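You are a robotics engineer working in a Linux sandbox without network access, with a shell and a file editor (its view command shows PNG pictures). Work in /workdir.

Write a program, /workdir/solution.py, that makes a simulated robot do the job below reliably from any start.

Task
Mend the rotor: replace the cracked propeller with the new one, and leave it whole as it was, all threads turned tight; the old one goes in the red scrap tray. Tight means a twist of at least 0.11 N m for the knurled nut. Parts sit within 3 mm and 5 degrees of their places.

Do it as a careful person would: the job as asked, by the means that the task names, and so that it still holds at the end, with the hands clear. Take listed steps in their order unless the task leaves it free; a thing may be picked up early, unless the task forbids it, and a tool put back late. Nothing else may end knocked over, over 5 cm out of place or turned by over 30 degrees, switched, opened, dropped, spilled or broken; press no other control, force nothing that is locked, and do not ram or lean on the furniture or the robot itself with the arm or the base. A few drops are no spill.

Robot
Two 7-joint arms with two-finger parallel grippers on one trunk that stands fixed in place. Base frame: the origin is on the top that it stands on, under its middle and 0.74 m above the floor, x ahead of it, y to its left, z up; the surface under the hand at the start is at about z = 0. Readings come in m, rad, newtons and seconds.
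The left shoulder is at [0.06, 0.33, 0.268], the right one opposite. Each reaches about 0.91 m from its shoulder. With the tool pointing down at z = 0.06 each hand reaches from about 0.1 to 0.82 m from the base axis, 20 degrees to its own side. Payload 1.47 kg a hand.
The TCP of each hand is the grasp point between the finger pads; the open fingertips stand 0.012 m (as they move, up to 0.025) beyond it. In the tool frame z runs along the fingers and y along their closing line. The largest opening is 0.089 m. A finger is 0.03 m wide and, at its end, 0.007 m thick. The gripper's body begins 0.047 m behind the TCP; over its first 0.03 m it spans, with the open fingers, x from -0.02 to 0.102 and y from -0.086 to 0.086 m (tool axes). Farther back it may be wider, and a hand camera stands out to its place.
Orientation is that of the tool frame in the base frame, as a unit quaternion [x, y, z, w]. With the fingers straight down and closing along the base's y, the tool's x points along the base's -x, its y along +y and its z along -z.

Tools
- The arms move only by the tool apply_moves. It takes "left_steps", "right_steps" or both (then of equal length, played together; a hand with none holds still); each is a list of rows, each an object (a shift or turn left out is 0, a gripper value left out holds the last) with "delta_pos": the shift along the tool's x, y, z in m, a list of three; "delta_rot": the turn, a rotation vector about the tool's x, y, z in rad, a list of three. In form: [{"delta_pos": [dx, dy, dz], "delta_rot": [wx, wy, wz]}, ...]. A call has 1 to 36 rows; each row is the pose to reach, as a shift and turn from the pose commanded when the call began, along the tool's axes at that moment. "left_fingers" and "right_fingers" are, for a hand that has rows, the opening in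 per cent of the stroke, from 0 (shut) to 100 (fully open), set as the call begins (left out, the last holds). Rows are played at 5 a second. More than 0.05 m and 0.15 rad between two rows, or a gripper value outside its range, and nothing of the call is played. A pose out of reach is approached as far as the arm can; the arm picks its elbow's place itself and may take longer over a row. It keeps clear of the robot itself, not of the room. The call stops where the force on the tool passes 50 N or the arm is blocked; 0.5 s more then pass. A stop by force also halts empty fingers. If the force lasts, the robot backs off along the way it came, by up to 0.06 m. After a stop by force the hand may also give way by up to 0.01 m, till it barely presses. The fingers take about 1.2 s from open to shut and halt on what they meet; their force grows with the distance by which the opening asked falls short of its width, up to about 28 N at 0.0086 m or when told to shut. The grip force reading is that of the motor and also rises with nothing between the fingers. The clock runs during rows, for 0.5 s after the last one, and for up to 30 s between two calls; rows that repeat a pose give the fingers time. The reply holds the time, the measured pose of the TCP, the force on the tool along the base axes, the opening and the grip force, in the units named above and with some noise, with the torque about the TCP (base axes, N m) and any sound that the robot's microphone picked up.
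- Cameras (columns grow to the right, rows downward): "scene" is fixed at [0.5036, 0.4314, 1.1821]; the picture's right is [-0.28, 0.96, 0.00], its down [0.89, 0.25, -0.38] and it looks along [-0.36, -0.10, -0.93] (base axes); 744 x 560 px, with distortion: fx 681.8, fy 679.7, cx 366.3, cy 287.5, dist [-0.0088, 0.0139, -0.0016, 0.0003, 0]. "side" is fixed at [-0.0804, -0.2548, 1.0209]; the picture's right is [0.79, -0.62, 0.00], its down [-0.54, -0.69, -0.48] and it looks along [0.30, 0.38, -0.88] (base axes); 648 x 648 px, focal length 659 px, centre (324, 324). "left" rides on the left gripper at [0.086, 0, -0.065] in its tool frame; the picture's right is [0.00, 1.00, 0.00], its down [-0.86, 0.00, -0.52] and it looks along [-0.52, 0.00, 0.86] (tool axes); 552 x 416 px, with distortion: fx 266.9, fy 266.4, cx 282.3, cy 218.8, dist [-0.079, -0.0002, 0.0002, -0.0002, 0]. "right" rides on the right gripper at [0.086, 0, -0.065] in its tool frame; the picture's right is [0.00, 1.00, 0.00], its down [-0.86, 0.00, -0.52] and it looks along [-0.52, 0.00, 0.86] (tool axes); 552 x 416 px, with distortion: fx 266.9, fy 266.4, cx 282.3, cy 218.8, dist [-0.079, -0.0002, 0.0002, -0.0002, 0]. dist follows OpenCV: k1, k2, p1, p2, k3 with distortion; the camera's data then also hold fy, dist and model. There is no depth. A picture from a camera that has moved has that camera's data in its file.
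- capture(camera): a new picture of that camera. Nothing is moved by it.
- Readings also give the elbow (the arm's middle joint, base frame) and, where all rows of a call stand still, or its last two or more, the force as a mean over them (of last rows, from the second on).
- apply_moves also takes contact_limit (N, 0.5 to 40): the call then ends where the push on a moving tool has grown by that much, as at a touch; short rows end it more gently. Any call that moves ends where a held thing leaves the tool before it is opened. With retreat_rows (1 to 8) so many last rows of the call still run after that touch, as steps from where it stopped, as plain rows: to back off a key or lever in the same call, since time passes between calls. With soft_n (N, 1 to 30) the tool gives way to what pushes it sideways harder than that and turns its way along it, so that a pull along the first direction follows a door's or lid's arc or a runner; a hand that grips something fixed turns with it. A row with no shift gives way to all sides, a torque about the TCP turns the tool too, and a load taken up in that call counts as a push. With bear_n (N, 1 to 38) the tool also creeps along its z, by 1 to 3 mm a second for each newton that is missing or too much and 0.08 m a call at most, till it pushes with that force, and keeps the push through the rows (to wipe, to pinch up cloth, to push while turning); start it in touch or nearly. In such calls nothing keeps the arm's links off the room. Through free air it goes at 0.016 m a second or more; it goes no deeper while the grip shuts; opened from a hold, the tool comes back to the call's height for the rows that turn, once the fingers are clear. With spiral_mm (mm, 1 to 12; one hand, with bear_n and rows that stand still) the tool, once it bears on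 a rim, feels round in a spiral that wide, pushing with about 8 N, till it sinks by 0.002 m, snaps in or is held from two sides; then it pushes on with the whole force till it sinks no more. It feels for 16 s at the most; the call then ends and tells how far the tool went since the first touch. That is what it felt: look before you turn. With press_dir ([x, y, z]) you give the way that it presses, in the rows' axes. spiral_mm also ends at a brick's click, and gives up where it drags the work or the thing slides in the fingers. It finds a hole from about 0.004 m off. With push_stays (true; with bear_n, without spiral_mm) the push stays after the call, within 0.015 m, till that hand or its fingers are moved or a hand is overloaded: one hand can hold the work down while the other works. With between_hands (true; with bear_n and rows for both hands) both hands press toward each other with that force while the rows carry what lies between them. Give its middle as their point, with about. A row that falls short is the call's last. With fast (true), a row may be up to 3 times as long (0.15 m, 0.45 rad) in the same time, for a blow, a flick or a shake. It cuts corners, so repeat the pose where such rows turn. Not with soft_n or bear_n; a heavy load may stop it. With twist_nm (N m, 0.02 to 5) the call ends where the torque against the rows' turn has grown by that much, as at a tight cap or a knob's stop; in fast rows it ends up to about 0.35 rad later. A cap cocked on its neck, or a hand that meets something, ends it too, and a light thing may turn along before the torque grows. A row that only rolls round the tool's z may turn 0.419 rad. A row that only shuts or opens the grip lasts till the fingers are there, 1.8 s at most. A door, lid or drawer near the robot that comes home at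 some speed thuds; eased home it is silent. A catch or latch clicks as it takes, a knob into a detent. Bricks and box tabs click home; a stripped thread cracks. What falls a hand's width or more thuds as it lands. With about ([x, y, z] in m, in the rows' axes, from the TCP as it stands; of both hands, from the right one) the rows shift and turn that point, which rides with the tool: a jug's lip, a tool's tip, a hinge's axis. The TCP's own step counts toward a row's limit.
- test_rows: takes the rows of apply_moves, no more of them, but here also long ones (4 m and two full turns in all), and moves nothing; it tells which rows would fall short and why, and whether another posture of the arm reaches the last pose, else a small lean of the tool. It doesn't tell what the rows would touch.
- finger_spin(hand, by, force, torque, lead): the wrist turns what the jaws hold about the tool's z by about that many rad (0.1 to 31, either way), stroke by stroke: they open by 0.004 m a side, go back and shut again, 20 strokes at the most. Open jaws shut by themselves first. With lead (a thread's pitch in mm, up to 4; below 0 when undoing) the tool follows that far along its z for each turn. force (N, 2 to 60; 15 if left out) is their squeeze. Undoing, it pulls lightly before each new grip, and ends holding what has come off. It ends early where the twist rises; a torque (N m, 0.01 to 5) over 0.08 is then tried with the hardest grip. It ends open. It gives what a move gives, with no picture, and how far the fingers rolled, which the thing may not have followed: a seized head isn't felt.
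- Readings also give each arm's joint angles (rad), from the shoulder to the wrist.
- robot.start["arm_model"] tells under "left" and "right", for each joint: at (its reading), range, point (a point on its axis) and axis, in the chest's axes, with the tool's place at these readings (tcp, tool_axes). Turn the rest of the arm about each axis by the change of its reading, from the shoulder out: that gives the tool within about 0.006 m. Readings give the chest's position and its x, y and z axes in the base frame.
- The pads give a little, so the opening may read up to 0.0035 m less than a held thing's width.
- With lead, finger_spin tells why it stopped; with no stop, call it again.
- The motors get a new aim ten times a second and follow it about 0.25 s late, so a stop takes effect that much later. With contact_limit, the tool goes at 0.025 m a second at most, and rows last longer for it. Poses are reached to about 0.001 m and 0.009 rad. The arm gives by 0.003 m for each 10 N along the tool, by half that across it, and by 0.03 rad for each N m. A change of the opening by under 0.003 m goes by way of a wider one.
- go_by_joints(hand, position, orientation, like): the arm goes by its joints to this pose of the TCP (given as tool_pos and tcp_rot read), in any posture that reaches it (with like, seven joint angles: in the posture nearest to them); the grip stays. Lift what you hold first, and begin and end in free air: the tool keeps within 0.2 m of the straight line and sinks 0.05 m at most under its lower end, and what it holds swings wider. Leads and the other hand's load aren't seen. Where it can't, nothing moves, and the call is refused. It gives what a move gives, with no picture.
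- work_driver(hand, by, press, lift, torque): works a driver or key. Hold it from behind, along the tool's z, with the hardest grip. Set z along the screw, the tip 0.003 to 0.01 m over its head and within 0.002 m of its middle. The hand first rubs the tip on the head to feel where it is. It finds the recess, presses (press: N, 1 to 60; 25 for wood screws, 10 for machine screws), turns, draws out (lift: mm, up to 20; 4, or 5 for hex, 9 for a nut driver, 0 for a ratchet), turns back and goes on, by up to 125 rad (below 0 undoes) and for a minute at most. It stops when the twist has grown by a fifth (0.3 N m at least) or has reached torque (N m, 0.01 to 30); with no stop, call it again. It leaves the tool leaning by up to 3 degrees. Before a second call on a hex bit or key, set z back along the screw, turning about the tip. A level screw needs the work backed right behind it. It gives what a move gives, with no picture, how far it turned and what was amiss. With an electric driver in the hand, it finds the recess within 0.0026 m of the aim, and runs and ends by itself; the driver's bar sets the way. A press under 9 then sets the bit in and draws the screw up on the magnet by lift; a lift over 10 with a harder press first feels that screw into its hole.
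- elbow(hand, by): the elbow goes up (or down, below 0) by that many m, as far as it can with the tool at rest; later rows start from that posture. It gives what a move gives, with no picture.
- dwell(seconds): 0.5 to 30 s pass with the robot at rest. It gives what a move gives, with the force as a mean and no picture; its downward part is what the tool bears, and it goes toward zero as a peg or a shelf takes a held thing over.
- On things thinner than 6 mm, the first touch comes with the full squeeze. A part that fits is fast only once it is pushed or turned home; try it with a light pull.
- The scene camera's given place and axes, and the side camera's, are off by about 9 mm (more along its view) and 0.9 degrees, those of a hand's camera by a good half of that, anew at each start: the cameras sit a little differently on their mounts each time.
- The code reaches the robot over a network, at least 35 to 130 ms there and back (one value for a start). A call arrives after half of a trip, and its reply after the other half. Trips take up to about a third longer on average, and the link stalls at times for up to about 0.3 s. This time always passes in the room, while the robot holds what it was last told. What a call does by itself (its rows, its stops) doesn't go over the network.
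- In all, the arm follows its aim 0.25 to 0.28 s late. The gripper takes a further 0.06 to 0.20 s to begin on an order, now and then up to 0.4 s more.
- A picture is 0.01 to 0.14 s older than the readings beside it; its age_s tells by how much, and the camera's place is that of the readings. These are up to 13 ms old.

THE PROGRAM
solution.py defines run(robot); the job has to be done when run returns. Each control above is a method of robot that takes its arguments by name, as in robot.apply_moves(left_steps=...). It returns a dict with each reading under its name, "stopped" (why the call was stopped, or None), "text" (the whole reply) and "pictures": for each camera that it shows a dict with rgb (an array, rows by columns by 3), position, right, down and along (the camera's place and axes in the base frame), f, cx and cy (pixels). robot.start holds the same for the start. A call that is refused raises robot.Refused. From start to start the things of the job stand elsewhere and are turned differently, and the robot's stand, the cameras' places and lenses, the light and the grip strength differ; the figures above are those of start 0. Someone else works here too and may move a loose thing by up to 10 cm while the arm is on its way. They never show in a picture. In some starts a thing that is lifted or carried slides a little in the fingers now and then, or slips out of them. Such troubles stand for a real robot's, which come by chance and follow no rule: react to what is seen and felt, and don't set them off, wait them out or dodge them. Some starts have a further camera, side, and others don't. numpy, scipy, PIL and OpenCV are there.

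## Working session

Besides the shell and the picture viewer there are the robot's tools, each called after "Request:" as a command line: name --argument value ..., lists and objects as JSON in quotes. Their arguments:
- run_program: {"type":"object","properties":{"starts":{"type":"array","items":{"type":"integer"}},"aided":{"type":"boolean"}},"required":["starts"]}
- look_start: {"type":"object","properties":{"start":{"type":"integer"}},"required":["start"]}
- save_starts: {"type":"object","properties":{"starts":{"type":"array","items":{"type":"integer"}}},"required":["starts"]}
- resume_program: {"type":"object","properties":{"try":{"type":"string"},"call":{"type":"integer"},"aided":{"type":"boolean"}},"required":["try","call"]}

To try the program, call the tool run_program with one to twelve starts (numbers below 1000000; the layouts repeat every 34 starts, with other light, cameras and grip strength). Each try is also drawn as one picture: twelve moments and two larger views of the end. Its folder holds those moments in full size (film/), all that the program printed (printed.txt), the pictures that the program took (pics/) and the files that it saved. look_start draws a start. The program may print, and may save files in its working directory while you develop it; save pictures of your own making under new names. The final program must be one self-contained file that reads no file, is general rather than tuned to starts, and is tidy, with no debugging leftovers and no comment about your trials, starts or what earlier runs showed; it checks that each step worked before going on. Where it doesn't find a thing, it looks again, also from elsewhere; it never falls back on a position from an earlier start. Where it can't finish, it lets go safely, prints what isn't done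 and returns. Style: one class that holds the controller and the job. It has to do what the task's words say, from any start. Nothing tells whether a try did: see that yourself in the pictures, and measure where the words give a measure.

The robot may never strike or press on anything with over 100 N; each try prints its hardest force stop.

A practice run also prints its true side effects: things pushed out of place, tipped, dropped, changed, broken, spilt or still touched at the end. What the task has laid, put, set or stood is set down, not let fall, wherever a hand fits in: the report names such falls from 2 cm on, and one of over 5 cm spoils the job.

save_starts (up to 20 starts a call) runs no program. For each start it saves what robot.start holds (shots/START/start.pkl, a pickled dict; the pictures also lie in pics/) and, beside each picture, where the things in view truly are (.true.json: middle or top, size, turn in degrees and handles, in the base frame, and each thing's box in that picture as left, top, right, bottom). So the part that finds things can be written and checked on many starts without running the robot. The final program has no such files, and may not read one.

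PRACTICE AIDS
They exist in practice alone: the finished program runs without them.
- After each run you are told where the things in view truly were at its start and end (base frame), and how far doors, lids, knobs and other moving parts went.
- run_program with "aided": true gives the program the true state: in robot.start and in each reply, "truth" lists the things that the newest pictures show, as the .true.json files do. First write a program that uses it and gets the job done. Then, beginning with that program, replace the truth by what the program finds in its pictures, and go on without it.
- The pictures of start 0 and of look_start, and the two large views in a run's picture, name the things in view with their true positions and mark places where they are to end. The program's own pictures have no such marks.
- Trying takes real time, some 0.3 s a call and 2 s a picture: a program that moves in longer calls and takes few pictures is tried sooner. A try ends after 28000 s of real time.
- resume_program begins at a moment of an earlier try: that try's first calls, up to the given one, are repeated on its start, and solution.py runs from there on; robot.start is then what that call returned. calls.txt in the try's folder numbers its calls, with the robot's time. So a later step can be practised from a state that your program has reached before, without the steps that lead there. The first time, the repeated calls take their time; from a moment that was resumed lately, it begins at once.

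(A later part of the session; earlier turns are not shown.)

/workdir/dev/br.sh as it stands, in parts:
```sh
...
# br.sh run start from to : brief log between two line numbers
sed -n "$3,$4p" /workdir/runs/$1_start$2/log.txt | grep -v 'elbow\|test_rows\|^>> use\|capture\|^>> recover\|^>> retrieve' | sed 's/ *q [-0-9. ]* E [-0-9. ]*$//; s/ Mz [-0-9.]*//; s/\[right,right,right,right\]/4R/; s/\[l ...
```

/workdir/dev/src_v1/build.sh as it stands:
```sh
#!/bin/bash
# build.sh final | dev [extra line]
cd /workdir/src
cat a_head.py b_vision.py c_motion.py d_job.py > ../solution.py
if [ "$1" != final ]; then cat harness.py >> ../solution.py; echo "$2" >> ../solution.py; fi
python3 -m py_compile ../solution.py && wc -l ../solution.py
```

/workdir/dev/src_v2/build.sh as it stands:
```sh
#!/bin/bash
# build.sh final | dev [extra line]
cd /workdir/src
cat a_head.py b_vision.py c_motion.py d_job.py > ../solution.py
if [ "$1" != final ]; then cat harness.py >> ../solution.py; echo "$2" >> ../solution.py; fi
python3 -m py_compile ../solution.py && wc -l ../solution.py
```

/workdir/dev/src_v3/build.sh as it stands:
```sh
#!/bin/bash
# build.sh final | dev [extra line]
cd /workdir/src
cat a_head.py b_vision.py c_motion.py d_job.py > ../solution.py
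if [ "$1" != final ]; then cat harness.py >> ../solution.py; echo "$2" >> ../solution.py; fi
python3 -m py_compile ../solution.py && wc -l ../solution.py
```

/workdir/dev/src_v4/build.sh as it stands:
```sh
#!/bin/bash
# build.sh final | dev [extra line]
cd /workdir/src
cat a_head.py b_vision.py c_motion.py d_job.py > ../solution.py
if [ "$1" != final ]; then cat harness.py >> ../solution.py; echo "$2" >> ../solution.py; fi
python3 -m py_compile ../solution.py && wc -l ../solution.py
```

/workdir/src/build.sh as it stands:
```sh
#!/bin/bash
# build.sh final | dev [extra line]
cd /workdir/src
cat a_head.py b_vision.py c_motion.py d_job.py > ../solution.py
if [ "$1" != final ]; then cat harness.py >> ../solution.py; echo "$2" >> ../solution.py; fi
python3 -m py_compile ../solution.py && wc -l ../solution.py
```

Request:
run_program --starts '[2006,2007,2008,2009,2010,2011,2012,2013,2014,2015,2016,2017]'

```text
start 2006: the program ran to its end; ended at 1116 s after 620 calls; force stops 0; side effects: none; picture: runs/062_start2006/film.png
truly, at the start (base frame, m): new propeller middle [0.201, -0.092, 0.007], turned 48.0 degrees; spinner middle [0.195, 0.25, 0.091], turned -90.0 degrees; cracked propeller middle [0.195, 0.25, 0.049], turned -90.0 degrees; red scrap tray top [0.154, 0.679, 0.004], turned -88.0 degrees; rotor leaflet middle [0.468, 0.302, 0.133], turned -70.0 degrees
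truly, at the end (base frame, m): new propeller middle [0.195, 0.25, 0.049], turned 90.0 degrees; clamp plate middle [0.195, 0.249, 0.059], turned -90.0 degrees; knurled nut middle [0.195, 0.228, 0.073], turned 40.0 degrees; spinner middle [0.195, 0.25, 0.091], turned -91.0 degrees; cracked propeller middle [0.158, 0.68, 0.011], turned -87.0 degrees; red scrap tray top [0.154, 0.679, 0.004], turned -88.0 degrees; rotor leaflet middle [0.468, 0.302, 0.133], turned -70.0 degrees
The rotor is mended and the cracked propeller lies in the scrap tray.

start 2007: the program ran to its end; ended at 1101 s after 604 calls; force stops 0; side effects: none; picture: runs/062_start2007/film.png
truly, at the start (base frame, m): new propeller middle [0.172, -0.106, 0.007], turned -67.0 degrees; spinner middle [0.245, 0.3, 0.091], turned -90.0 degrees; cracked propeller middle [0.245, 0.3, 0.049], turned -90.0 degrees; red scrap tray top [0.173, 0.689, 0.004], turned -71.0 degrees; rotor leaflet middle [0.496, 0.386, 0.133], turned -80.0 degrees; notepad middle [0.64, -0.27, 0.004], turned -96.0 degrees
truly, at the end (base frame, m): new propeller middle [0.245, 0.3, 0.049], turned 90.0 degrees; clamp plate middle [0.245, 0.3, 0.059], turned -90.0 degrees; knurled nut middle [0.245, 0.322, 0.073], turned -25.0 degrees; knurled nut middle [0.245, 0.278, 0.073], turned -26.0 degrees; spinner middle [0.245, 0.3, 0.091], turned -90.0 degrees; cracked propeller middle [0.176, 0.691, 0.011], turned -70.0 degrees; red scrap tray top [0.173, 0.689, 0.004], turned -71.0 degrees; rotor leaflet middle [0.496, 0.386, 0.133], turned -80.0 degrees; scrap tray middle [0.173, 0.689, 0.015], turned -71.0 degrees
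Trying again: the plate has moved.
The rotor is mended and the cracked propeller lies in the scrap tray.

start 2008: the program ran to its end; ended at 1064 s after 582 calls; force stops 0; side effects: none; picture: runs/062_start2008/film.png
truly, at the start (base frame, m): new propeller middle [0.307, -0.076, 0.007], turned -96.0 degrees; clamp plate middle [0.245, 0.3, 0.059], turned -90.0 degrees; spinner middle [0.245, 0.3, 0.091], turned -90.0 degrees; cracked propeller middle [0.245, 0.3, 0.049], turned -90.0 degrees; red scrap tray top [0.284, 0.694, 0.004], turned -76.0 degrees; rotor leaflet middle [0.528, 0.219, 0.133], turned -82.0 degrees; scrap tray middle [0.284, 0.694, 0.015], turned -76.0 degrees
truly, at the end (base frame, m): new propeller middle [0.245, 0.3, 0.049], turned -90.0 degrees; clamp plate middle [0.245, 0.3, 0.059], turned -90.0 degrees; spinner middle [0.245, 0.3, 0.091], turned -91.0 degrees; cracked propeller middle [0.289, 0.697, 0.011], turned 104.0 degrees; red scrap tray top [0.284, 0.694, 0.004], turned -76.0 degrees; rotor leaflet middle [0.528, 0.219, 0.133], turned -82.0 degrees; scrap tray middle [0.284, 0.694, 0.015], turned -76.0 degrees
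The rotor is mended and the cracked propeller lies in the scrap tray.

start 2009: the program ran to its end; ended at 1379 s after 808 calls; force stops 0; side effects: none; picture: runs/062_start2009/film.png
truly, at the start (base frame, m): new propeller middle [0.273, -0.001, 0.007], turned -111.0 degrees; clamp plate middle [0.245, 0.25, 0.059], turned -90.0 degrees; spinner middle [0.245, 0.25, 0.091], turned -90.0 degrees; cracked propeller middle [0.245, 0.25, 0.049], turned -90.0 degrees; red scrap tray top [0.146, 0.59, 0.004], turned -88.0 degrees; rotor leaflet middle [0.568, 0.166, 0.133], turned -102.0 degrees; scrap tray middle [0.146, 0.59, 0.015], turned -88.0 degrees
truly, at the end (base frame, m): new propeller middle [0.245, 0.25, 0.049], turned -90.0 degrees; knurled nut middle [0.245, 0.228, 0.073], turned -22.0 degrees; spinner middle [0.245, 0.25, 0.091], turned -92.0 degrees; cracked propeller middle [0.15, 0.591, 0.011], turned -88.0 degrees; red scrap tray top [0.146, 0.59, 0.004], turned -88.0 degrees; rotor leaflet middle [0.568, 0.166, 0.133], turned -102.0 degrees; scrap tray middle [0.146, 0.59, 0.015], turned -88.0 degrees
Trying again: the first nut does not show where it was.
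Trying again: the first nut slipped out of the fingers.
The rotor is mended and the cracked propeller lies in the scrap tray.

start 2010: the program ran to its end; ended at 1187 s after 637 calls; force stops 0; side effects: none; picture: runs/062_start2010/film.png
truly, at the start (base frame, m): new propeller middle [0.258, -0.077, 0.007], turned 128.0 degrees; clamp plate middle [0.245, 0.3, 0.059], turned -90.0 degrees; spinner middle [0.245, 0.3, 0.091], turned -90.0 degrees; cracked propeller middle [0.245, 0.3, 0.049], turned -90.0 degrees; red scrap tray top [0.157, 0.689, 0.004], turned -99.0 degrees; rotor leaflet middle [0.502, 0.335, 0.133], turned -103.0 degrees
truly, at the end (base frame, m): new propeller middle [0.245, 0.3, 0.049], turned -90.0 degrees; knurled nut middle [0.245, 0.278, 0.073], turned -22.0 degrees; spinner middle [0.245, 0.3, 0.091], turned -90.0 degrees; cracked propeller middle [0.161, 0.689, 0.011], turned 81.0 degrees; red scrap tray top [0.157, 0.689, 0.004], turned -99.0 degrees; rotor leaflet middle [0.502, 0.335, 0.133], turned -103.0 degrees; scrap tray middle [0.157, 0.689, 0.015], turned -99.0 degrees
The rotor is mended and the cracked propeller lies in the scrap tray.

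start 2011: the program ran to its end; ended at 1124 s after 612 calls; force stops 0; side effects: none; picture: runs/062_start2011/film.png
truly, at the start (base frame, m): new propeller middle [0.211, -0.042, 0.007], turned 35.0 degrees; spinner middle [0.245, 0.3, 0.091], turned -90.0 degrees; cracked propeller middle [0.245, 0.3, 0.049], turned -90.0 degrees; red scrap tray top [0.264, 0.691, 0.004], turned -98.0 degrees; rotor leaflet middle [0.501, 0.362, 0.133], turned -91.0 degrees; scrap tray middle [0.264, 0.691, 0.015], turned -98.0 degrees
truly, at the end (base frame, m): new propeller middle [0.245, 0.3, 0.049], turned 90.0 degrees; clamp plate middle [0.245, 0.299, 0.059], turned -90.0 degrees; knurled nut middle [0.245, 0.322, 0.073], turned 35.0 degrees; knurled nut middle [0.245, 0.278, 0.073], turned -28.0 degrees; spinner middle [0.245, 0.3, 0.091], turned -96.0 degrees; cracked propeller middle [0.27, 0.69, 0.011], turned -98.0 degrees; red scrap tray top [0.264, 0.691, 0.004], turned -98.0 degrees; rotor leaflet middle [0.501, 0.362, 0.133], turned -91.0 degrees; scrap tray middle [0.264, 0.691, 0.015], turned -98.0 degrees
The rotor is mended and the cracked propeller lies in the scrap tray.

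start 2012: the program ran to its end; ended at 1057 s after 593 calls; force stops 0; side effects: none; picture: runs/062_start2012/film.png
truly, at the start (base frame, m): new propeller middle [0.202, -0.089, 0.007], turned -111.0 degrees; clamp plate middle [0.245, 0.3, 0.059], turned -90.0 degrees; spinner middle [0.245, 0.3, 0.091], turned -90.0 degrees; cracked propeller middle [0.245, 0.3, 0.049], turned -90.0 degrees; red scrap tray top [0.168, 0.695, 0.004], turned -92.0 degrees; rotor leaflet middle [0.487, 0.366, 0.133], turned -78.0 degrees
truly, at the end (base frame, m): new propeller middle [0.245, 0.3, 0.049], turned -90.0 degrees; clamp plate middle [0.245, 0.3, 0.059], turned -90.0 degrees; knurled nut middle [0.245, 0.278, 0.073], turned -24.0 degrees; spinner middle [0.245, 0.3, 0.091], turned -91.0 degrees; cracked propeller middle [0.172, 0.695, 0.011], turned -91.0 degrees; red scrap tray top [0.168, 0.695, 0.004], turned -92.0 degrees; rotor leaflet middle [0.487, 0.366, 0.133], turned -78.0 degrees; scrap tray middle [0.168, 0.695, 0.015], turned -92.0 degrees
The rotor is mended and the cracked propeller lies in the scrap tray.

start 2013: the program ran to its end; ended at 2002 s after 1168 calls; force stops 0; side effects: none; picture: runs/062_start2013/film.png
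truly, at the start (base frame, m): new propeller middle [0.13, -0.583, 0.007], turned 78.0 degrees; clamp plate middle [0.195, -0.15, 0.059], turned -90.0 degrees; spinner middle [0.195, -0.15, 0.091], turned -90.0 degrees; cracked propeller middle [0.195, -0.15, 0.049], turned -90.0 degrees; red scrap tray top [0.217, 0.252, 0.004], turned -99.0 degrees; rotor leaflet middle [0.506, -0.175, 0.133], turned -98.0 degrees
truly, at the end (base frame, m): new propeller middle [0.195, -0.15, 0.049], turned 90.0 degrees; spinner middle [0.195, -0.15, 0.091], turned -93.0 degrees; cracked propeller middle [0.21, 0.251, 0.011], turned -99.0 degrees; red scrap tray top [0.217, 0.252, 0.004], turned -99.0 degrees; rotor leaflet middle [0.506, -0.175, 0.133], turned -98.0 degrees
Trying again: the plate has moved.
Trying again: the first nut did not take the thread.
Trying again: the first nut did not take the thread.
Trying again: the first nut did not take the thread.
Trying again: the first nut did not take the thread.
Trying again: the second nut did not take the thread.
The rotor is mended and the cracked propeller lies in the scrap tray.

start 2014: the program ran to its end; ended at 1033 s after 563 calls; force stops 0; side effects: none; picture: runs/062_start2014/film.png
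truly, at the start (base frame, m): new propeller middle [0.243, -0.012, 0.007], turned -175.0 degrees; spinner middle [0.245, 0.3, 0.091], turned -90.0 degrees; cracked propeller middle [0.245, 0.3, 0.049], turned -90.0 degrees; red scrap tray top [0.281, 0.692, 0.004], turned -103.0 degrees; rotor leaflet middle [0.552, 0.308, 0.133], turned -79.0 degrees; scrap tray middle [0.281, 0.692, 0.015], turned -103.0 degrees
truly, at the end (base frame, m): new propeller middle [0.245, 0.3, 0.049], turned -91.0 degrees; spinner middle [0.245, 0.3, 0.091], turned -90.0 degrees; cracked propeller middle [0.286, 0.691, 0.011], turned -103.0 degrees; red scrap tray top [0.281, 0.692, 0.004], turned -103.0 degrees; rotor leaflet middle [0.552, 0.308, 0.133], turned -79.0 degrees; scrap tray middle [0.281, 0.692, 0.015], turned -103.0 degrees
The rotor is mended and the cracked propeller lies in the scrap tray.

start 2015: the program ran to its end; ended at 1112 s after 596 calls; force stops 0; side effects: none; picture: runs/062_start2015/film.png
truly, at the start (base frame, m): new propeller middle [0.401, -0.539, 0.007], turned -13.0 degrees; spinner middle [0.315, -0.251, 0.091], turned -45.0 degrees; cracked propeller middle [0.315, -0.251, 0.049], turned -45.0 degrees; red scrap tray top [0.16, 0.061, 0.004], turned -46.0 degrees; rotor leaflet middle [0.573, -0.139, 0.133], turned -45.0 degrees; scrap tray middle [0.16, 0.061, 0.015], turned -46.0 degrees
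truly, at the end (base frame, m): new propeller middle [0.315, -0.252, 0.049], turned 135.0 degrees; spinner middle [0.315, -0.251, 0.091], turned -46.0 degrees; cracked propeller middle [0.158, 0.057, 0.011], turned -46.0 degrees; red scrap tray top [0.16, 0.061, 0.004], turned -46.0 degrees; rotor leaflet middle [0.573, -0.139, 0.133], turned -45.0 degrees; scrap tray middle [0.16, 0.061, 0.015], turned -46.0 degrees
Trying again: the plate slipped out of the fingers.
The rotor is mended and the cracked propeller lies in the scrap tray.

start 2016: the program ran to its end; ended at 1082 s after 575 calls; force stops 0; side effects: none; picture: runs/062_start2016/film.png
truly, at the start (base frame, m): new propeller middle [0.197, 0.189, 0.007], turned -12.0 degrees; spinner middle [0.245, 0.3, 0.091], turned -90.0 degrees; cracked propeller middle [0.245, 0.3, 0.049], turned -90.0 degrees; red scrap tray top [0.315, 0.738, 0.004], turned -109.0 degrees; rotor leaflet middle [0.548, 0.239, 0.133], turned -100.0 degrees; scrap tray middle [0.315, 0.738, 0.015], turned -109.0 degrees
truly, at the end (base frame, m): new propeller middle [0.245, 0.3, 0.049], turned 90.0 degrees; spinner middle [0.245, 0.3, 0.091], turned -91.0 degrees; cracked propeller middle [0.319, 0.738, 0.011], turned 71.0 degrees; red scrap tray top [0.315, 0.738, 0.004], turned -109.0 degrees; rotor leaflet middle [0.548, 0.239, 0.133], turned -100.0 degrees; scrap tray middle [0.315, 0.738, 0.015], turned -109.0 degrees
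The rotor is mended and the cracked propeller lies in the scrap tray.

start 2017: the program ran to its end; ended at 617 s after 392 calls; force stops 0; side effects: none; picture: runs/062_start2017/film.png
truly, at the start (base frame, m): new propeller middle [0.333, -0.148, 0.007], turned -95.0 degrees; clamp plate middle [0.245, 0.3, 0.059], turned -90.0 degrees; spinner middle [0.245, 0.3, 0.091], turned -90.0 degrees; cracked propeller middle [0.245, 0.3, 0.049], turned -90.0 degrees; red scrap tray top [0.268, 0.69, 0.004], turned -83.0 degrees; rotor leaflet middle [0.507, 0.27, 0.133], turned -84.0 degrees; scrap tray middle [0.268, 0.69, 0.015], turned -83.0 degrees
truly, at the end (base frame, m): new propeller middle [0.333, -0.148, 0.007], turned -95.0 degrees; clamp plate middle [0.419, -0.119, 0.004], turned 75.0 degrees; knurled nut middle [0.421, -0.02, 0.01], turned -95.0 degrees; knurled nut middle [0.32, 0.2, 0.01], turned -154.0 degrees; spinner middle [0.34, 0.1, 0.028], turned 54.0 degrees; cracked propeller middle [0.066, 0.1, 0.007], turned -62.0 degrees; red scrap tray top [0.268, 0.69, 0.004], turned -83.0 degrees; notepad middle [0.64, -0.27, 0.004], turned -96.0 degrees
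Trying again: too few clear views to check the hand camera by.
Trying again: too few clear views to check the hand camera by.
Trying again: too few clear views to check the hand camera by.
Trying again: too few clear views to check the hand camera by.
Trying again: too few clear views to check the hand camera by.
Trying again: too few clear views to check the hand camera by.
Trying again: too few clear views to check the hand camera by.
Stopped: too few clear views to check the hand camera by. Not done: scrap the cracked propeller; fit the new propeller; fit the plate; screw on the first nut; screw on the second nut; tighten the first nut; tighten the second nut; fit the spinner.
```

```bash
cd /workdir; cp solution.py dev/final_062.py; src/build.sh dev "TRIES=3"; ls runs/062_start2017; head -c 600 runs/062_start2017/calls.txt
```

```text
1668 ../solution.py
calls.txt
film
film.png
pics
printed.txt
solution.py
1 1.6 s apply_moves
2 2.4 s apply_moves
3 3.3 s apply_moves
4 4.0 s apply_moves
5 4.1 s test_rows
6 5.2 s apply_moves
7 5.3 s capture
8 5.4 s test_rows
9 8.8 s apply_moves
10 8.8 s capture
11 9.0 s test_rows
12 12.4 s apply_moves
13 12.4 s capture
14 12.6 s test_rows
15 15.9 s apply_moves
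16 16.0 s capture
17 16.1 s capture
18 16.3 s capture
19 16.8 s test_rows
20 17.9 s apply_moves
21 21.6 s go_by_joints
22 21.6 s capture
23 21.8 s capture
24 37.1 s apply_moves
25 37.5 s test_rows
26 39.3 s apply_moves
27 40.3 s apply_moves
28 42.4 s apply_moves
29 42.5 s capture
30 43.3 s test_rows
31 44.2 s
```

Request:
run_program --starts '[2013,2017]' --aided true

```text
start 2013: the program ran to its end; ended at 1669 s after 993 calls; force stops 1, the hardest at 50 N; side effects: none; picture: runs/063_start2013/film.png
truly, at the start (base frame, m): new propeller middle [0.13, -0.583, 0.007], turned 78.0 degrees; clamp plate middle [0.195, -0.15, 0.059], turned -90.0 degrees; spinner middle [0.195, -0.15, 0.091], turned -90.0 degrees; cracked propeller middle [0.195, -0.15, 0.049], turned -90.0 degrees; red scrap tray top [0.217, 0.252, 0.004], turned -99.0 degrees; rotor leaflet middle [0.506, -0.175, 0.133], turned -98.0 degrees
truly, at the end (base frame, m): new propeller middle [0.195, -0.15, 0.049], turned -90.0 degrees; spinner middle [0.195, -0.15, 0.091], turned -91.0 degrees; cracked propeller middle [0.211, 0.251, 0.011], turned -99.0 degrees; red scrap tray top [0.217, 0.252, 0.004], turned -99.0 degrees; rotor leaflet middle [0.506, -0.175, 0.133], turned -98.0 degrees
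Trying again: the new propeller does not show where it was.
Trying again: the second nut did not take the thread.
Trying again: the second nut slipped out of the fingers.
The rotor is mended and the cracked propeller lies in the scrap tray.
calls 993 sim 1669 real 1688 cpu 62

start 2017: the program ran to its end; ended at 1148 s after 635 calls; force stops 0; side effects: none; picture: runs/063_start2017/film.png
truly, at the start (base frame, m): new propeller middle [0.333, -0.148, 0.007], turned -95.0 degrees; clamp plate middle [0.245, 0.3, 0.059], turned -90.0 degrees; spinner middle [0.245, 0.3, 0.091], turned -90.0 degrees; cracked propeller middle [0.245, 0.3, 0.049], turned -90.0 degrees; red scrap tray top [0.268, 0.69, 0.004], turned -83.0 degrees; rotor leaflet middle [0.507, 0.27, 0.133], turned -84.0 degrees; scrap tray middle [0.268, 0.69, 0.015], turned -83.0 degrees
truly, at the end (base frame, m): new propeller middle [0.245, 0.301, 0.049], turned -90.0 degrees; knurled nut middle [0.245, 0.278, 0.073], turned -125.0 degrees; spinner middle [0.245, 0.3, 0.091], turned -91.0 degrees; cracked propeller middle [0.274, 0.689, 0.011], turned 97.0 degrees; red scrap tray top [0.268, 0.69, 0.004], turned -83.0 degrees; rotor leaflet middle [0.507, 0.27, 0.133], turned -84.0 degrees; scrap tray middle [0.268, 0.69, 0.015], turned -83.0 degrees
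The rotor is mended and the cracked propeller lies in the scrap tray.
calls 635 sim 1148 real 1197 cpu 51
```

View /workdir/runs/062_start2017/film.png

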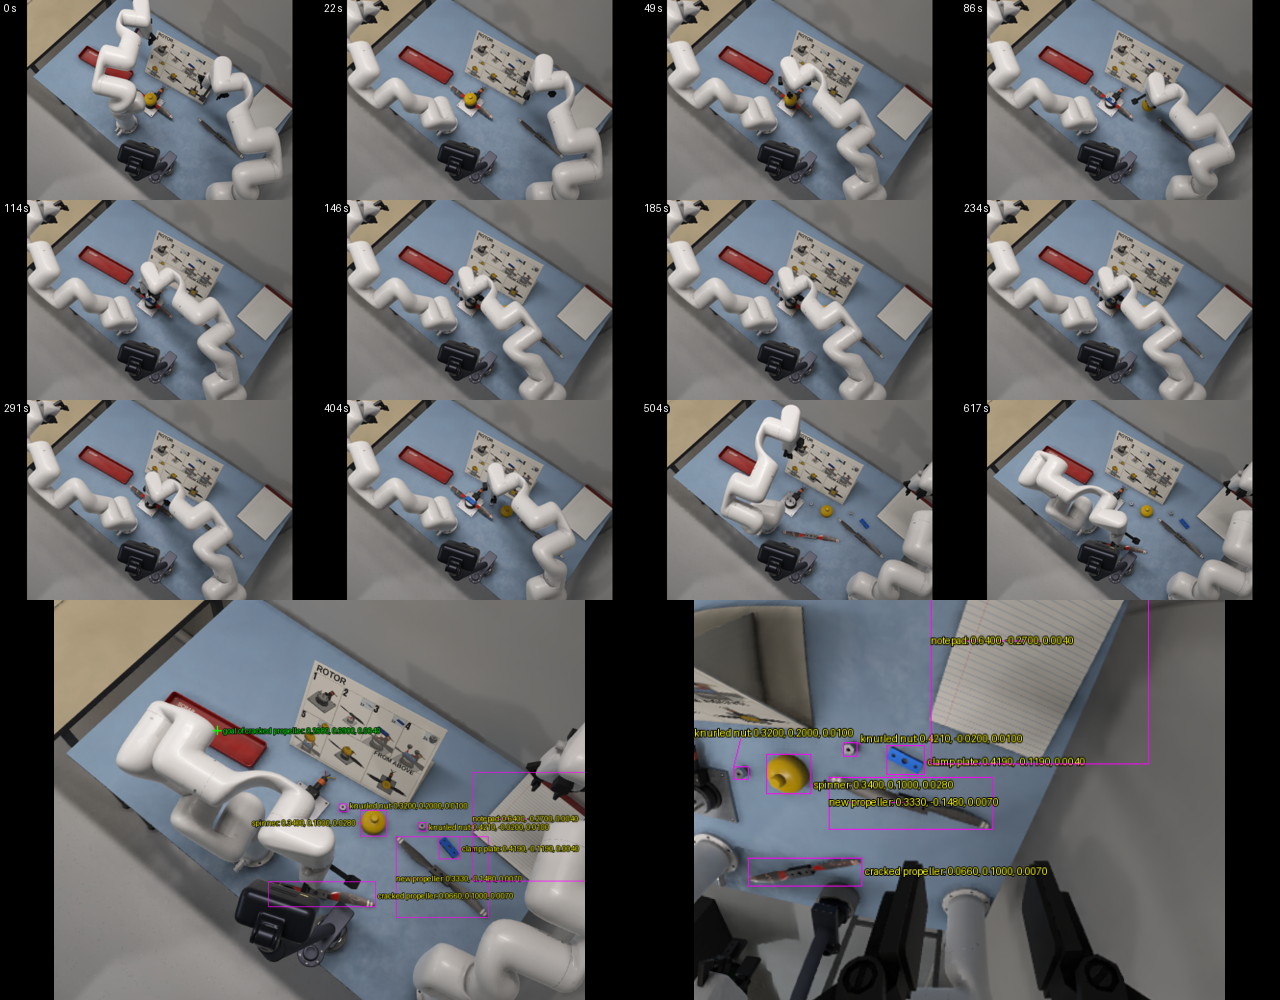

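```bash
cd /workdir; f=runs/063_start2013/log.txt; grep -n '^!!\|50 N\|blocked\|leant\|passed' $f | cut -c1-260; grep -n -A22 '>> start_thread' $f | grep -v 'test_rows' | sed 's/ t=[0-9]*//' | cut -c1-230 | head -75; grep 'calibrate\|mount' $f | cut -c1-200
```

```text
360:!! pick_up: RuntimeError the new propeller does not show where it was
616:!! start_thread: RuntimeError the second nut did not take the thread
780:!! set_down: RuntimeError the second nut slipped out of the fingers
1046:#897 t=1470 R n=9 {'bear_n': 3} [0.1947, -0.1714, 0.1026] psi -43.2 F [-0.3, -0.4, 3.1] Mz 0.02 op 0.0211 ['row 9: the force on the tool passed its limit at 50 N (the readings are from after the stop); c=m'] q 0.42 -0.92 0.56 3.05 E -0.14 -0.38 0.48
519:>> start_thread first nut -1.4966 1.5034
520-#417 R n=2 {'cl': 4} [0.1936, -0.1271, 0.121] psi 0.2 F [0.2, 0.3, -0.2] Mz 0.02 op 0.0218  q 0.60 -0.74 0.43 2.94 E -0.09 -0.40 0.52
521-#418 R n=5  [0.1939, -0.1269, 0.1211] psi 86.3 F [0.0, 0.1, -1.1] Mz 0.0 op 0.0218  q 0.89 -0.69 0.12 2.95 E -0.03 -0.44 0.53
522-#419 R n=3 {'cl': 4} [0.1941, -0.1266, 0.1166] psi 86.0 F [-0.3, 0.2, -0.6] Mz 0.01 op 0.0218  q 0.89 -0.68 0.12 2.96 E -0.03 -0.44 0.53
523-#420 capture right
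524-   T knurled nut [0.194, -0.126, 0.093] 153.0 0;
525-   = measure right first nut [ 0.1944 -0.1269  1.5032] 0.0805 0.0050 -> [ 0.194  -0.1292  1.5032]
526-   = sight_load -> [-0.0016  0.0002]
527-#421 R n=3  [0.1945, -0.1257, 0.1166] psi 86.0 F [0.0, -1.1, -0.3] Mz 0.0 op 0.0218  q 0.89 -0.67 0.12 2.96 E -0.03 -0.44 0.53
528-#422 R n=13 {'cl': 2.5} [0.1936, -0.1253, 0.1031] psi 86.0 F [0.0, -0.3, 1.4] Mz -0.01 op 0.0218 ['row 12: touch'] q 0.89 -0.63 0.12 2.98 E -0.03 -0.43 0.54
529-#423 R n=9 {'bear_n': 3} [0.1948, -0.1245, 0.1031] psi -86.0 F [-0.1, 0.8, 5.4] Mz 0.0 op 0.0218  q 0.35 -0.79 0.75 2.94 E -0.12 -0.36 0.50
530-#424 R n=5 {'cl': 5} [0.1949, -0.1259, 0.1028] psi -86.1 F [0.0, 0.5, -0.3] Mz 0.02 op 0.0213 ['row 4: touch'] q 0.34 -0.78 0.75 2.94 E -0.12 -0.36 0.50
531-#425 R n=5 {'f': 34.04} [0.1944, -0.1246, 0.103] psi -85.5 F [0.2, -0.6, 0.3] Mz -0.04 op 0.0304  q 0.34 -0.78 0.76 2.94 E -0.12 -0.35 0.50
532-#426 R n=3  [0.1941, -0.1247, 0.106] psi -85.5 F [0.0, -0.8, -0.9] Mz -0.02 op 0.0304  q 0.34 -0.79 0.75 2.93 E -0.12 -0.36 0.50
533-#427 R n=3  [0.1947, -0.127, 0.1064] psi -85.7 F [-1.2, -0.3, 0.7] Mz -0.02 op 0.0304  q 0.35 -0.80 0.74 2.94 E -0.12 -0.36 0.50
534-#428 R n=12 {'f': 34.04} [0.194, -0.1274, 0.1017] psi 86.4 F [0.1, 0.3, -0.5] Mz -0.02 op 0.0304  q 0.89 -0.63 0.12 2.98 E -0.03 -0.43 0.54
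535-#429 R n=4 {'f': 0.0} [0.195, -0.127, 0.102] psi 86.0 F [3.3, -1.7, -0.3] Mz 0.03 op 0.0222  q 0.89 -0.63 0.12 2.98 E -0.03 -0.43 0.54
536-#430 R n=9 {'twist_nm': 0.08} [0.195, -0.1287, 0.1016] psi -86.0 F [2.2, -3.6, -0.4] Mz 0.02 op 0.0222  q 0.34 -0.79 0.75 2.95 E -0.12 -0.36 0.50
537-#431 R n=12 {'f': 34.04} [0.1947, -0.1271, 0.1009] psi 86.1 F [-0.4, 0.9, 0.3] Mz 0.0 op 0.03  q 0.88 -0.63 0.12 2.98 E -0.03 -0.42 0.54
538-#432 R n=4 {'f': 0.0} [0.1951, -0.1275, 0.1018] psi 85.9 F [2.3, 0.1, -0.7] Mz 0.01 op 0.0218  q 0.88 -0.63 0.13 2.98 E -0.03 -0.43 0.53
539-#433 R n=9 {'twist_nm': 0.08} [0.1949, -0.1284, 0.1016] psi -86.3 F [3.5, -2.7, 0.6] Mz 0.05 op 0.0218  q 0.34 -0.79 0.76 2.95 E -0.12 -0.36 0.50
540-#434 R n=12 {'f': 34.04} [0.1943, -0.1273, 0.1016] psi 86.3 F [0.4, -0.7, -0.3] Mz -0.01 op 0.0298  q 0.88 -0.63 0.13 2.98 E -0.03 -0.43 0.54
541-#435 R n=4 {'f': 0.0} [0.1951, -0.1274, 0.1018] psi 86.1 F [0.2, -0.8, 0.4] Mz 0.0 op 0.0216  q 0.88 -0.63 0.13 2.98 E -0.03 -0.43 0.54
--
604:>> start_thread second nut -1.4966 1.5034
605-#492 R n=2 {'cl': 4} [0.1956, -0.1715, 0.1213] psi 0.5 F [0.5, 0.2, -0.5] Mz 0.0 op 0.0212  q 0.66 -0.92 0.24 3.05 E -0.11 -0.44 0.48
606-#493 R n=5  [0.1959, -0.1707, 0.1203] psi 86.3 F [0.8, 0.0, -1.0] Mz 0.0 op 0.0212  q 0.94 -0.89 -0.09 3.05 E -0.05 -0.49 0.49
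607-#494 R n=3 {'cl': 4} [0.1959, -0.1706, 0.1157] psi 86.1 F [-0.5, 0.0, 0.2] Mz -0.01 op 0.0212  q 0.94 -0.87 -0.09 3.06 E -0.05 -0.49 0.49
608-#495 capture right
609-   T knurled nut [0.196, -0.173, 0.093] -19.0 0;
610-   = measure right second nut [ 0.1949 -0.171   1.5034] 0.0803 0.0050 -> [ 0.1957 -0.1752  1.5034]
611-   = sight_load -> [-0.0039 -0.0002]
612-#496 R n=3  [0.1959, -0.1675, 0.116] psi 86.1 F [-0.1, 0.1, -0.1] Mz 0.04 op 0.0212  q 0.94 -0.86 -0.09 3.05 E -0.05 -0.48 0.50
613-#497 R n=13 {'cl': 2.5} [0.1961, -0.1668, 0.1026] psi 86.6 F [-0.4, -0.8, 0.7] Mz 0.03 op 0.0212 ['row 12: touch'] q 0.94 -0.81 -0.09 3.07 E -0.04 -0.48 0.51
614-#498 R n=9 {'bear_n': 3} [0.1965, -0.167, 0.1026] psi -85.8 F [0.9, -0.4, 2.5] Mz -0.01 op 0.0212  q 0.40 -0.92 0.60 3.05 E -0.14 -0.38 0.48
615-#499 R n=5 {'cl': 5} [0.1958, -0.1675, 0.1071] psi -85.5 F [0.5, 0.6, -0.8] Mz -0.01 op 0.0212  q 0.41 -0.93 0.59 3.04 E -0.14 -0.39 0.48
616-!! start_thread: RuntimeError the second nut did not take the thread
617->> park
618-   = free_places second nut {'right'} -> [[ 0.28   -0.26    5.5012],[ 0.3    -0.3     2.3596],[ 0.3    -0.34    5.5012],[ 0.28   -0.38    6.0248],[ 0.28   -0.42    0.0034]]
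619-#501 R n=3  [0.1949, -0.1687, 0.1682] psi -85.5 F [0.9, -0.1, -0.2] Mz 0.01 op 0.0212  q 0.37 -1.07 0.48 2.92 E -0.17 -0.39 0.45
620-#503 elbowR n=0 {'by': 0.2} [0.195, -0.168, 0.1682] psi -85.5 F [0.3, 0.4, -0.7] Mz 0.02 op 0.0212 ['right hand out of reach, approached as far as the arm can: row 1'] q 0.71 -0.98 0.16 2.94 E -0.11 -0.46 0.48
621-#504 R n=3  [0.2381, -0.2129, 0.1681] psi -65.4 F [-0.6, 0.1, -0.1] Mz -0.02 op 0.0212  q 0.66 -0.95 -0.07 2.93 E -0.10 -0.46 0.48
622-#505 R n=1  [0.2382, -0.2127, 0.1705] psi -65.4 F [0.4, -1.3, -1.5] Mz 0.01 op 0.0212  q 0.66 -0.95 -0.07 2.92 E -0.10 -0.46 0.48
623-#506 R n=5  [0.2814, -0.2589, 0.1716] psi -44.7 F [-0.6, -0.9, -0.9] Mz -0.03 op 0.0212  q 0.62 -0.88 -0.29 2.88 E -0.09 -0.46 0.49
624->> set_down
625->> lower 0.0000
626-#507 R n=5 {'cl': 4} [0.2816, -0.2587, 0.0482] psi -44.8 F [1.1, 0.4, -0.2] Mz -0.01 op 0.0212  q 0.59 -0.47 -0.39 3.07 E -0.00 -0.40 0.55
--
1036:>> start_thread second nut -1.4966 1.5034
1037-#891 R n=2 {'cl': 4} [0.195, -0.1731, 0.1217] psi 0.3 F [-0.7, 0.6, 0.0] Mz 0.0 op 0.0211  q 0.53 -0.95 0.40 3.04 E -0.13 -0.42 0.48
1038-#892 R n=5  [0.1949, -0.1715, 0.1209] psi 86.0 F [0.6, -0.6, 0.8] Mz 0.0 op 0.0211  q 0.81 -0.90 0.06 3.05 E -0.08 -0.47 0.49
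1039-#893 R n=3 {'cl': 4} [0.1957, -0.1717, 0.1169] psi 86.0 F [0.4, 0.8, 0.0] Mz 0.01 op 0.0211  q 0.81 -0.89 0.06 3.06 E -0.08 -0.47 0.49
1040-#894 capture right
1041-   T knurled nut [0.196, -0.171, 0.094] 161.0 0;
1042-   = measure right second nut [ 0.1948 -0.1712  1.5032] 0.0812 0.0050 -> [ 0.1954 -0.1736  1.5032]
1043-   = sight_load -> [-0.0006 -0.    ]
1044-#895 R n=3  [0.196, -0.1709, 0.1165] psi 86.0 F [0.2, 0.5, -1.0] Mz -0.02 op 0.0211  q 0.81 -0.88 0.06 3.06 E -0.08 -0.47 0.50
1045-#896 R n=13 {'cl': 2.5} [0.1956, -0.1701, 0.1027] psi 86.0 F [0.3, 0.1, 0.6] Mz 0.0 op 0.0211 ['row 11: touch'] q 0.82 -0.84 0.07 3.08 E -0.07 -0.46 0.50
1046-#897 R n=9 {'bear_n': 3} [0.1947, -0.1714, 0.1026] psi -43.2 F [-0.3, -0.4, 3.1] Mz 0.02 op 0.0211 ['row 9: the force on the tool passed its limit at 50 N (the readings are from after the stop); c=m'] q 0.42 -0.92 0.56 3.05 E
1047-#898 R n=5 {'cl': 5} [0.1947, -0.1716, 0.1026] psi -43.3 F [1.0, 0.5, -0.1] Mz -0.05 op 0.0211 ['row 4: touch'] q 0.43 -0.93 0.56 3.06 E -0.14 -0.39 0.48
1048-#899 R n=5 {'f': 34.04} [0.1947, -0.1717, 0.1025] psi -43.1 F [0.6, -0.1, 0.2] Mz -0.02 op 0.0305  q 0.43 -0.93 0.56 3.06 E -0.14 -0.39 0.48
1049-#900 R n=3  [0.1945, -0.1718, 0.1063] psi -43.1 F [-0.4, -1.1, 0.0] Mz 0.05 op 0.0305  q 0.43 -0.94 0.55 3.06 E -0.14 -0.39 0.48
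1050-#901 R n=3  [0.1944, -0.1719, 0.1062] psi -43.1 F [-0.2, 0.6, 1.1] Mz -0.02 op 0.0305  q 0.43 -0.94 0.55 3.06 E -0.14 -0.39 0.48
1051-#902 R n=10 {'f': 34.04} [0.1946, -0.1709, 0.102] psi 86.4 F [0.6, 0.6, 0.2] Mz -0.04 op 0.0305  q 0.83 -0.85 0.05 3.09 E -0.07 -0.46 0.50
1052-#903 R n=4 {'f': 0.0} [0.1949, -0.1709, 0.102] psi 86.3 F [2.3, -0.6, 2.0] Mz -0.02 op 0.0221  q 0.83 -0.84 0.05 3.09 E -0.07 -0.46 0.50
1053-#904 R n=9 {'twist_nm': 0.08} [0.195, -0.1728, 0.1012] psi -86.0 F [2.2, -7.5, 4.6] Mz -0.02 op 0.0221  q 0.33 -0.99 0.69 3.05 E -0.16 -0.37 0.46
1054-#905 R n=12 {'f': 34.04} [0.1941, -0.171, 0.1014] psi 86.6 F [0.6, 0.0, -1.2] Mz 0.02 op 0.0301  q 0.85 -0.84 0.02 3.09 E -0.06 -0.47 0.50
1055-#906 R n=4 {'f': 0.0} [0.1951, -0.1711, 0.1019] psi 86.5 F [2.6, -0.2, 0.0] Mz 0.01 op 0.0211  q 0.85 -0.85 0.02 3.09 E -0.06 -0.47 0.50
1056-#907 R n=9 {'twist_nm': 0.08} [0.1952, -0.1728, 0.1012] psi -85.9 F [2.4, -5.6, 0.7] Mz 0.02 op 0.0211  q 0.33 -0.98 0.69 3.05 E -0.16 -0.37 0.46
1057-#908 R n=12 {'f': 34.04} [0.1948, -0.1706, 0.1019] psi 86.6 F [0.1, 0.4, 0.2] Mz 0.06 op 0.0305  q 0.85 -0.84 0.02 3.09 E -0.06 -0.47 0.50
1058-#909 R n=4 {'f': 0.0} [0.195, -0.1705, 0.1021] psi 86.5 F [0.4, 0.0, 0.6] Mz 0.04 op 0.0218  q 0.85 -0.84 0.03 3.09 E -0.06 -0.47 0.50
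   = calibrate find [ 0.195  -0.15   -1.5568] 0.0800 [0] [0.2300,0.2300,0.1700,0.1700,0.1700] 1.0000 -> [ 0.1948 -0.1494 -1.5568]
   mount [ 0.3009  2.2217 -2.4334  3.2036 -0.6229 -0.4904]
   = calibrate <lambda> [ 0.1948 -0.1494 -1.5568] 0.0825 [-0.0220,0.0220] [0.1725 0.1725 0.1325 0.1325 0.1325] 0.4000 -> [ 0.1946 -0.149  -1.5674]
   mount [  0.1773   4.6384 -15.8128   6.3258  -1.0365  -0.8433]
#466 t=854 R n=9 {'twist_nm': 0.08} [0.1942, -0.1282, 0.1015] psi 1.5 F [-2.8, 0.3, 1.8] Mz -0.1 op 0.0221 ['row 7: the torque grew by the amount asked; c=m'] q 0.60 -0.68 0.46 2.97 E -0.07 -0.39 0.53
#940 t=1580 R n=9 {'twist_nm': 0.08} [0.1947, -0.1718, 0.1016] psi 8.3 F [-0.3, 0.4, 0.3] Mz -0.01 op 0.0214 ['row 6: the torque grew by the amount asked; c=m'] q 0.61 -0.87 0.35 3.08 E -0.11 -0.43 0.
```

```bash
cd /workdir; ls; wc -l src/*.py; cat src/build.sh; cat dev/exp.sh
```

```text
__pycache__
dev
log.txt
pics
runs
shots
solution.py
src
start0
  127 src/a_head.py
  285 src/b_vision.py
  375 src/c_motion.py
  777 src/d_job.py
  103 src/harness.py
 1667 total
#!/bin/bash
# build.sh final | dev [extra line]
cd /workdir/src
cat a_head.py b_vision.py c_motion.py d_job.py > ../solution.py
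if [ "$1" != final ]; then cat harness.py >> ../solution.py; echo "$2" >> ../solution.py; fi
python3 -m py_compile ../solution.py && wc -l ../solution.py
#!/bin/bash
# exp.sh run start stateNo file.py : build a resumed experiment; prints the call number
cd /workdir; f=$(ls $PWD/runs/$1_start$2/state$3_*.pkl)
src/build.sh dev "TRIES=4; RESUME='$f'" >/dev/null; cat dev/xbase.py >> solution.py; [ -n "$4" ] && cat $4 >> solution.py; python3 -m py_compile solution.py; basename $f
```

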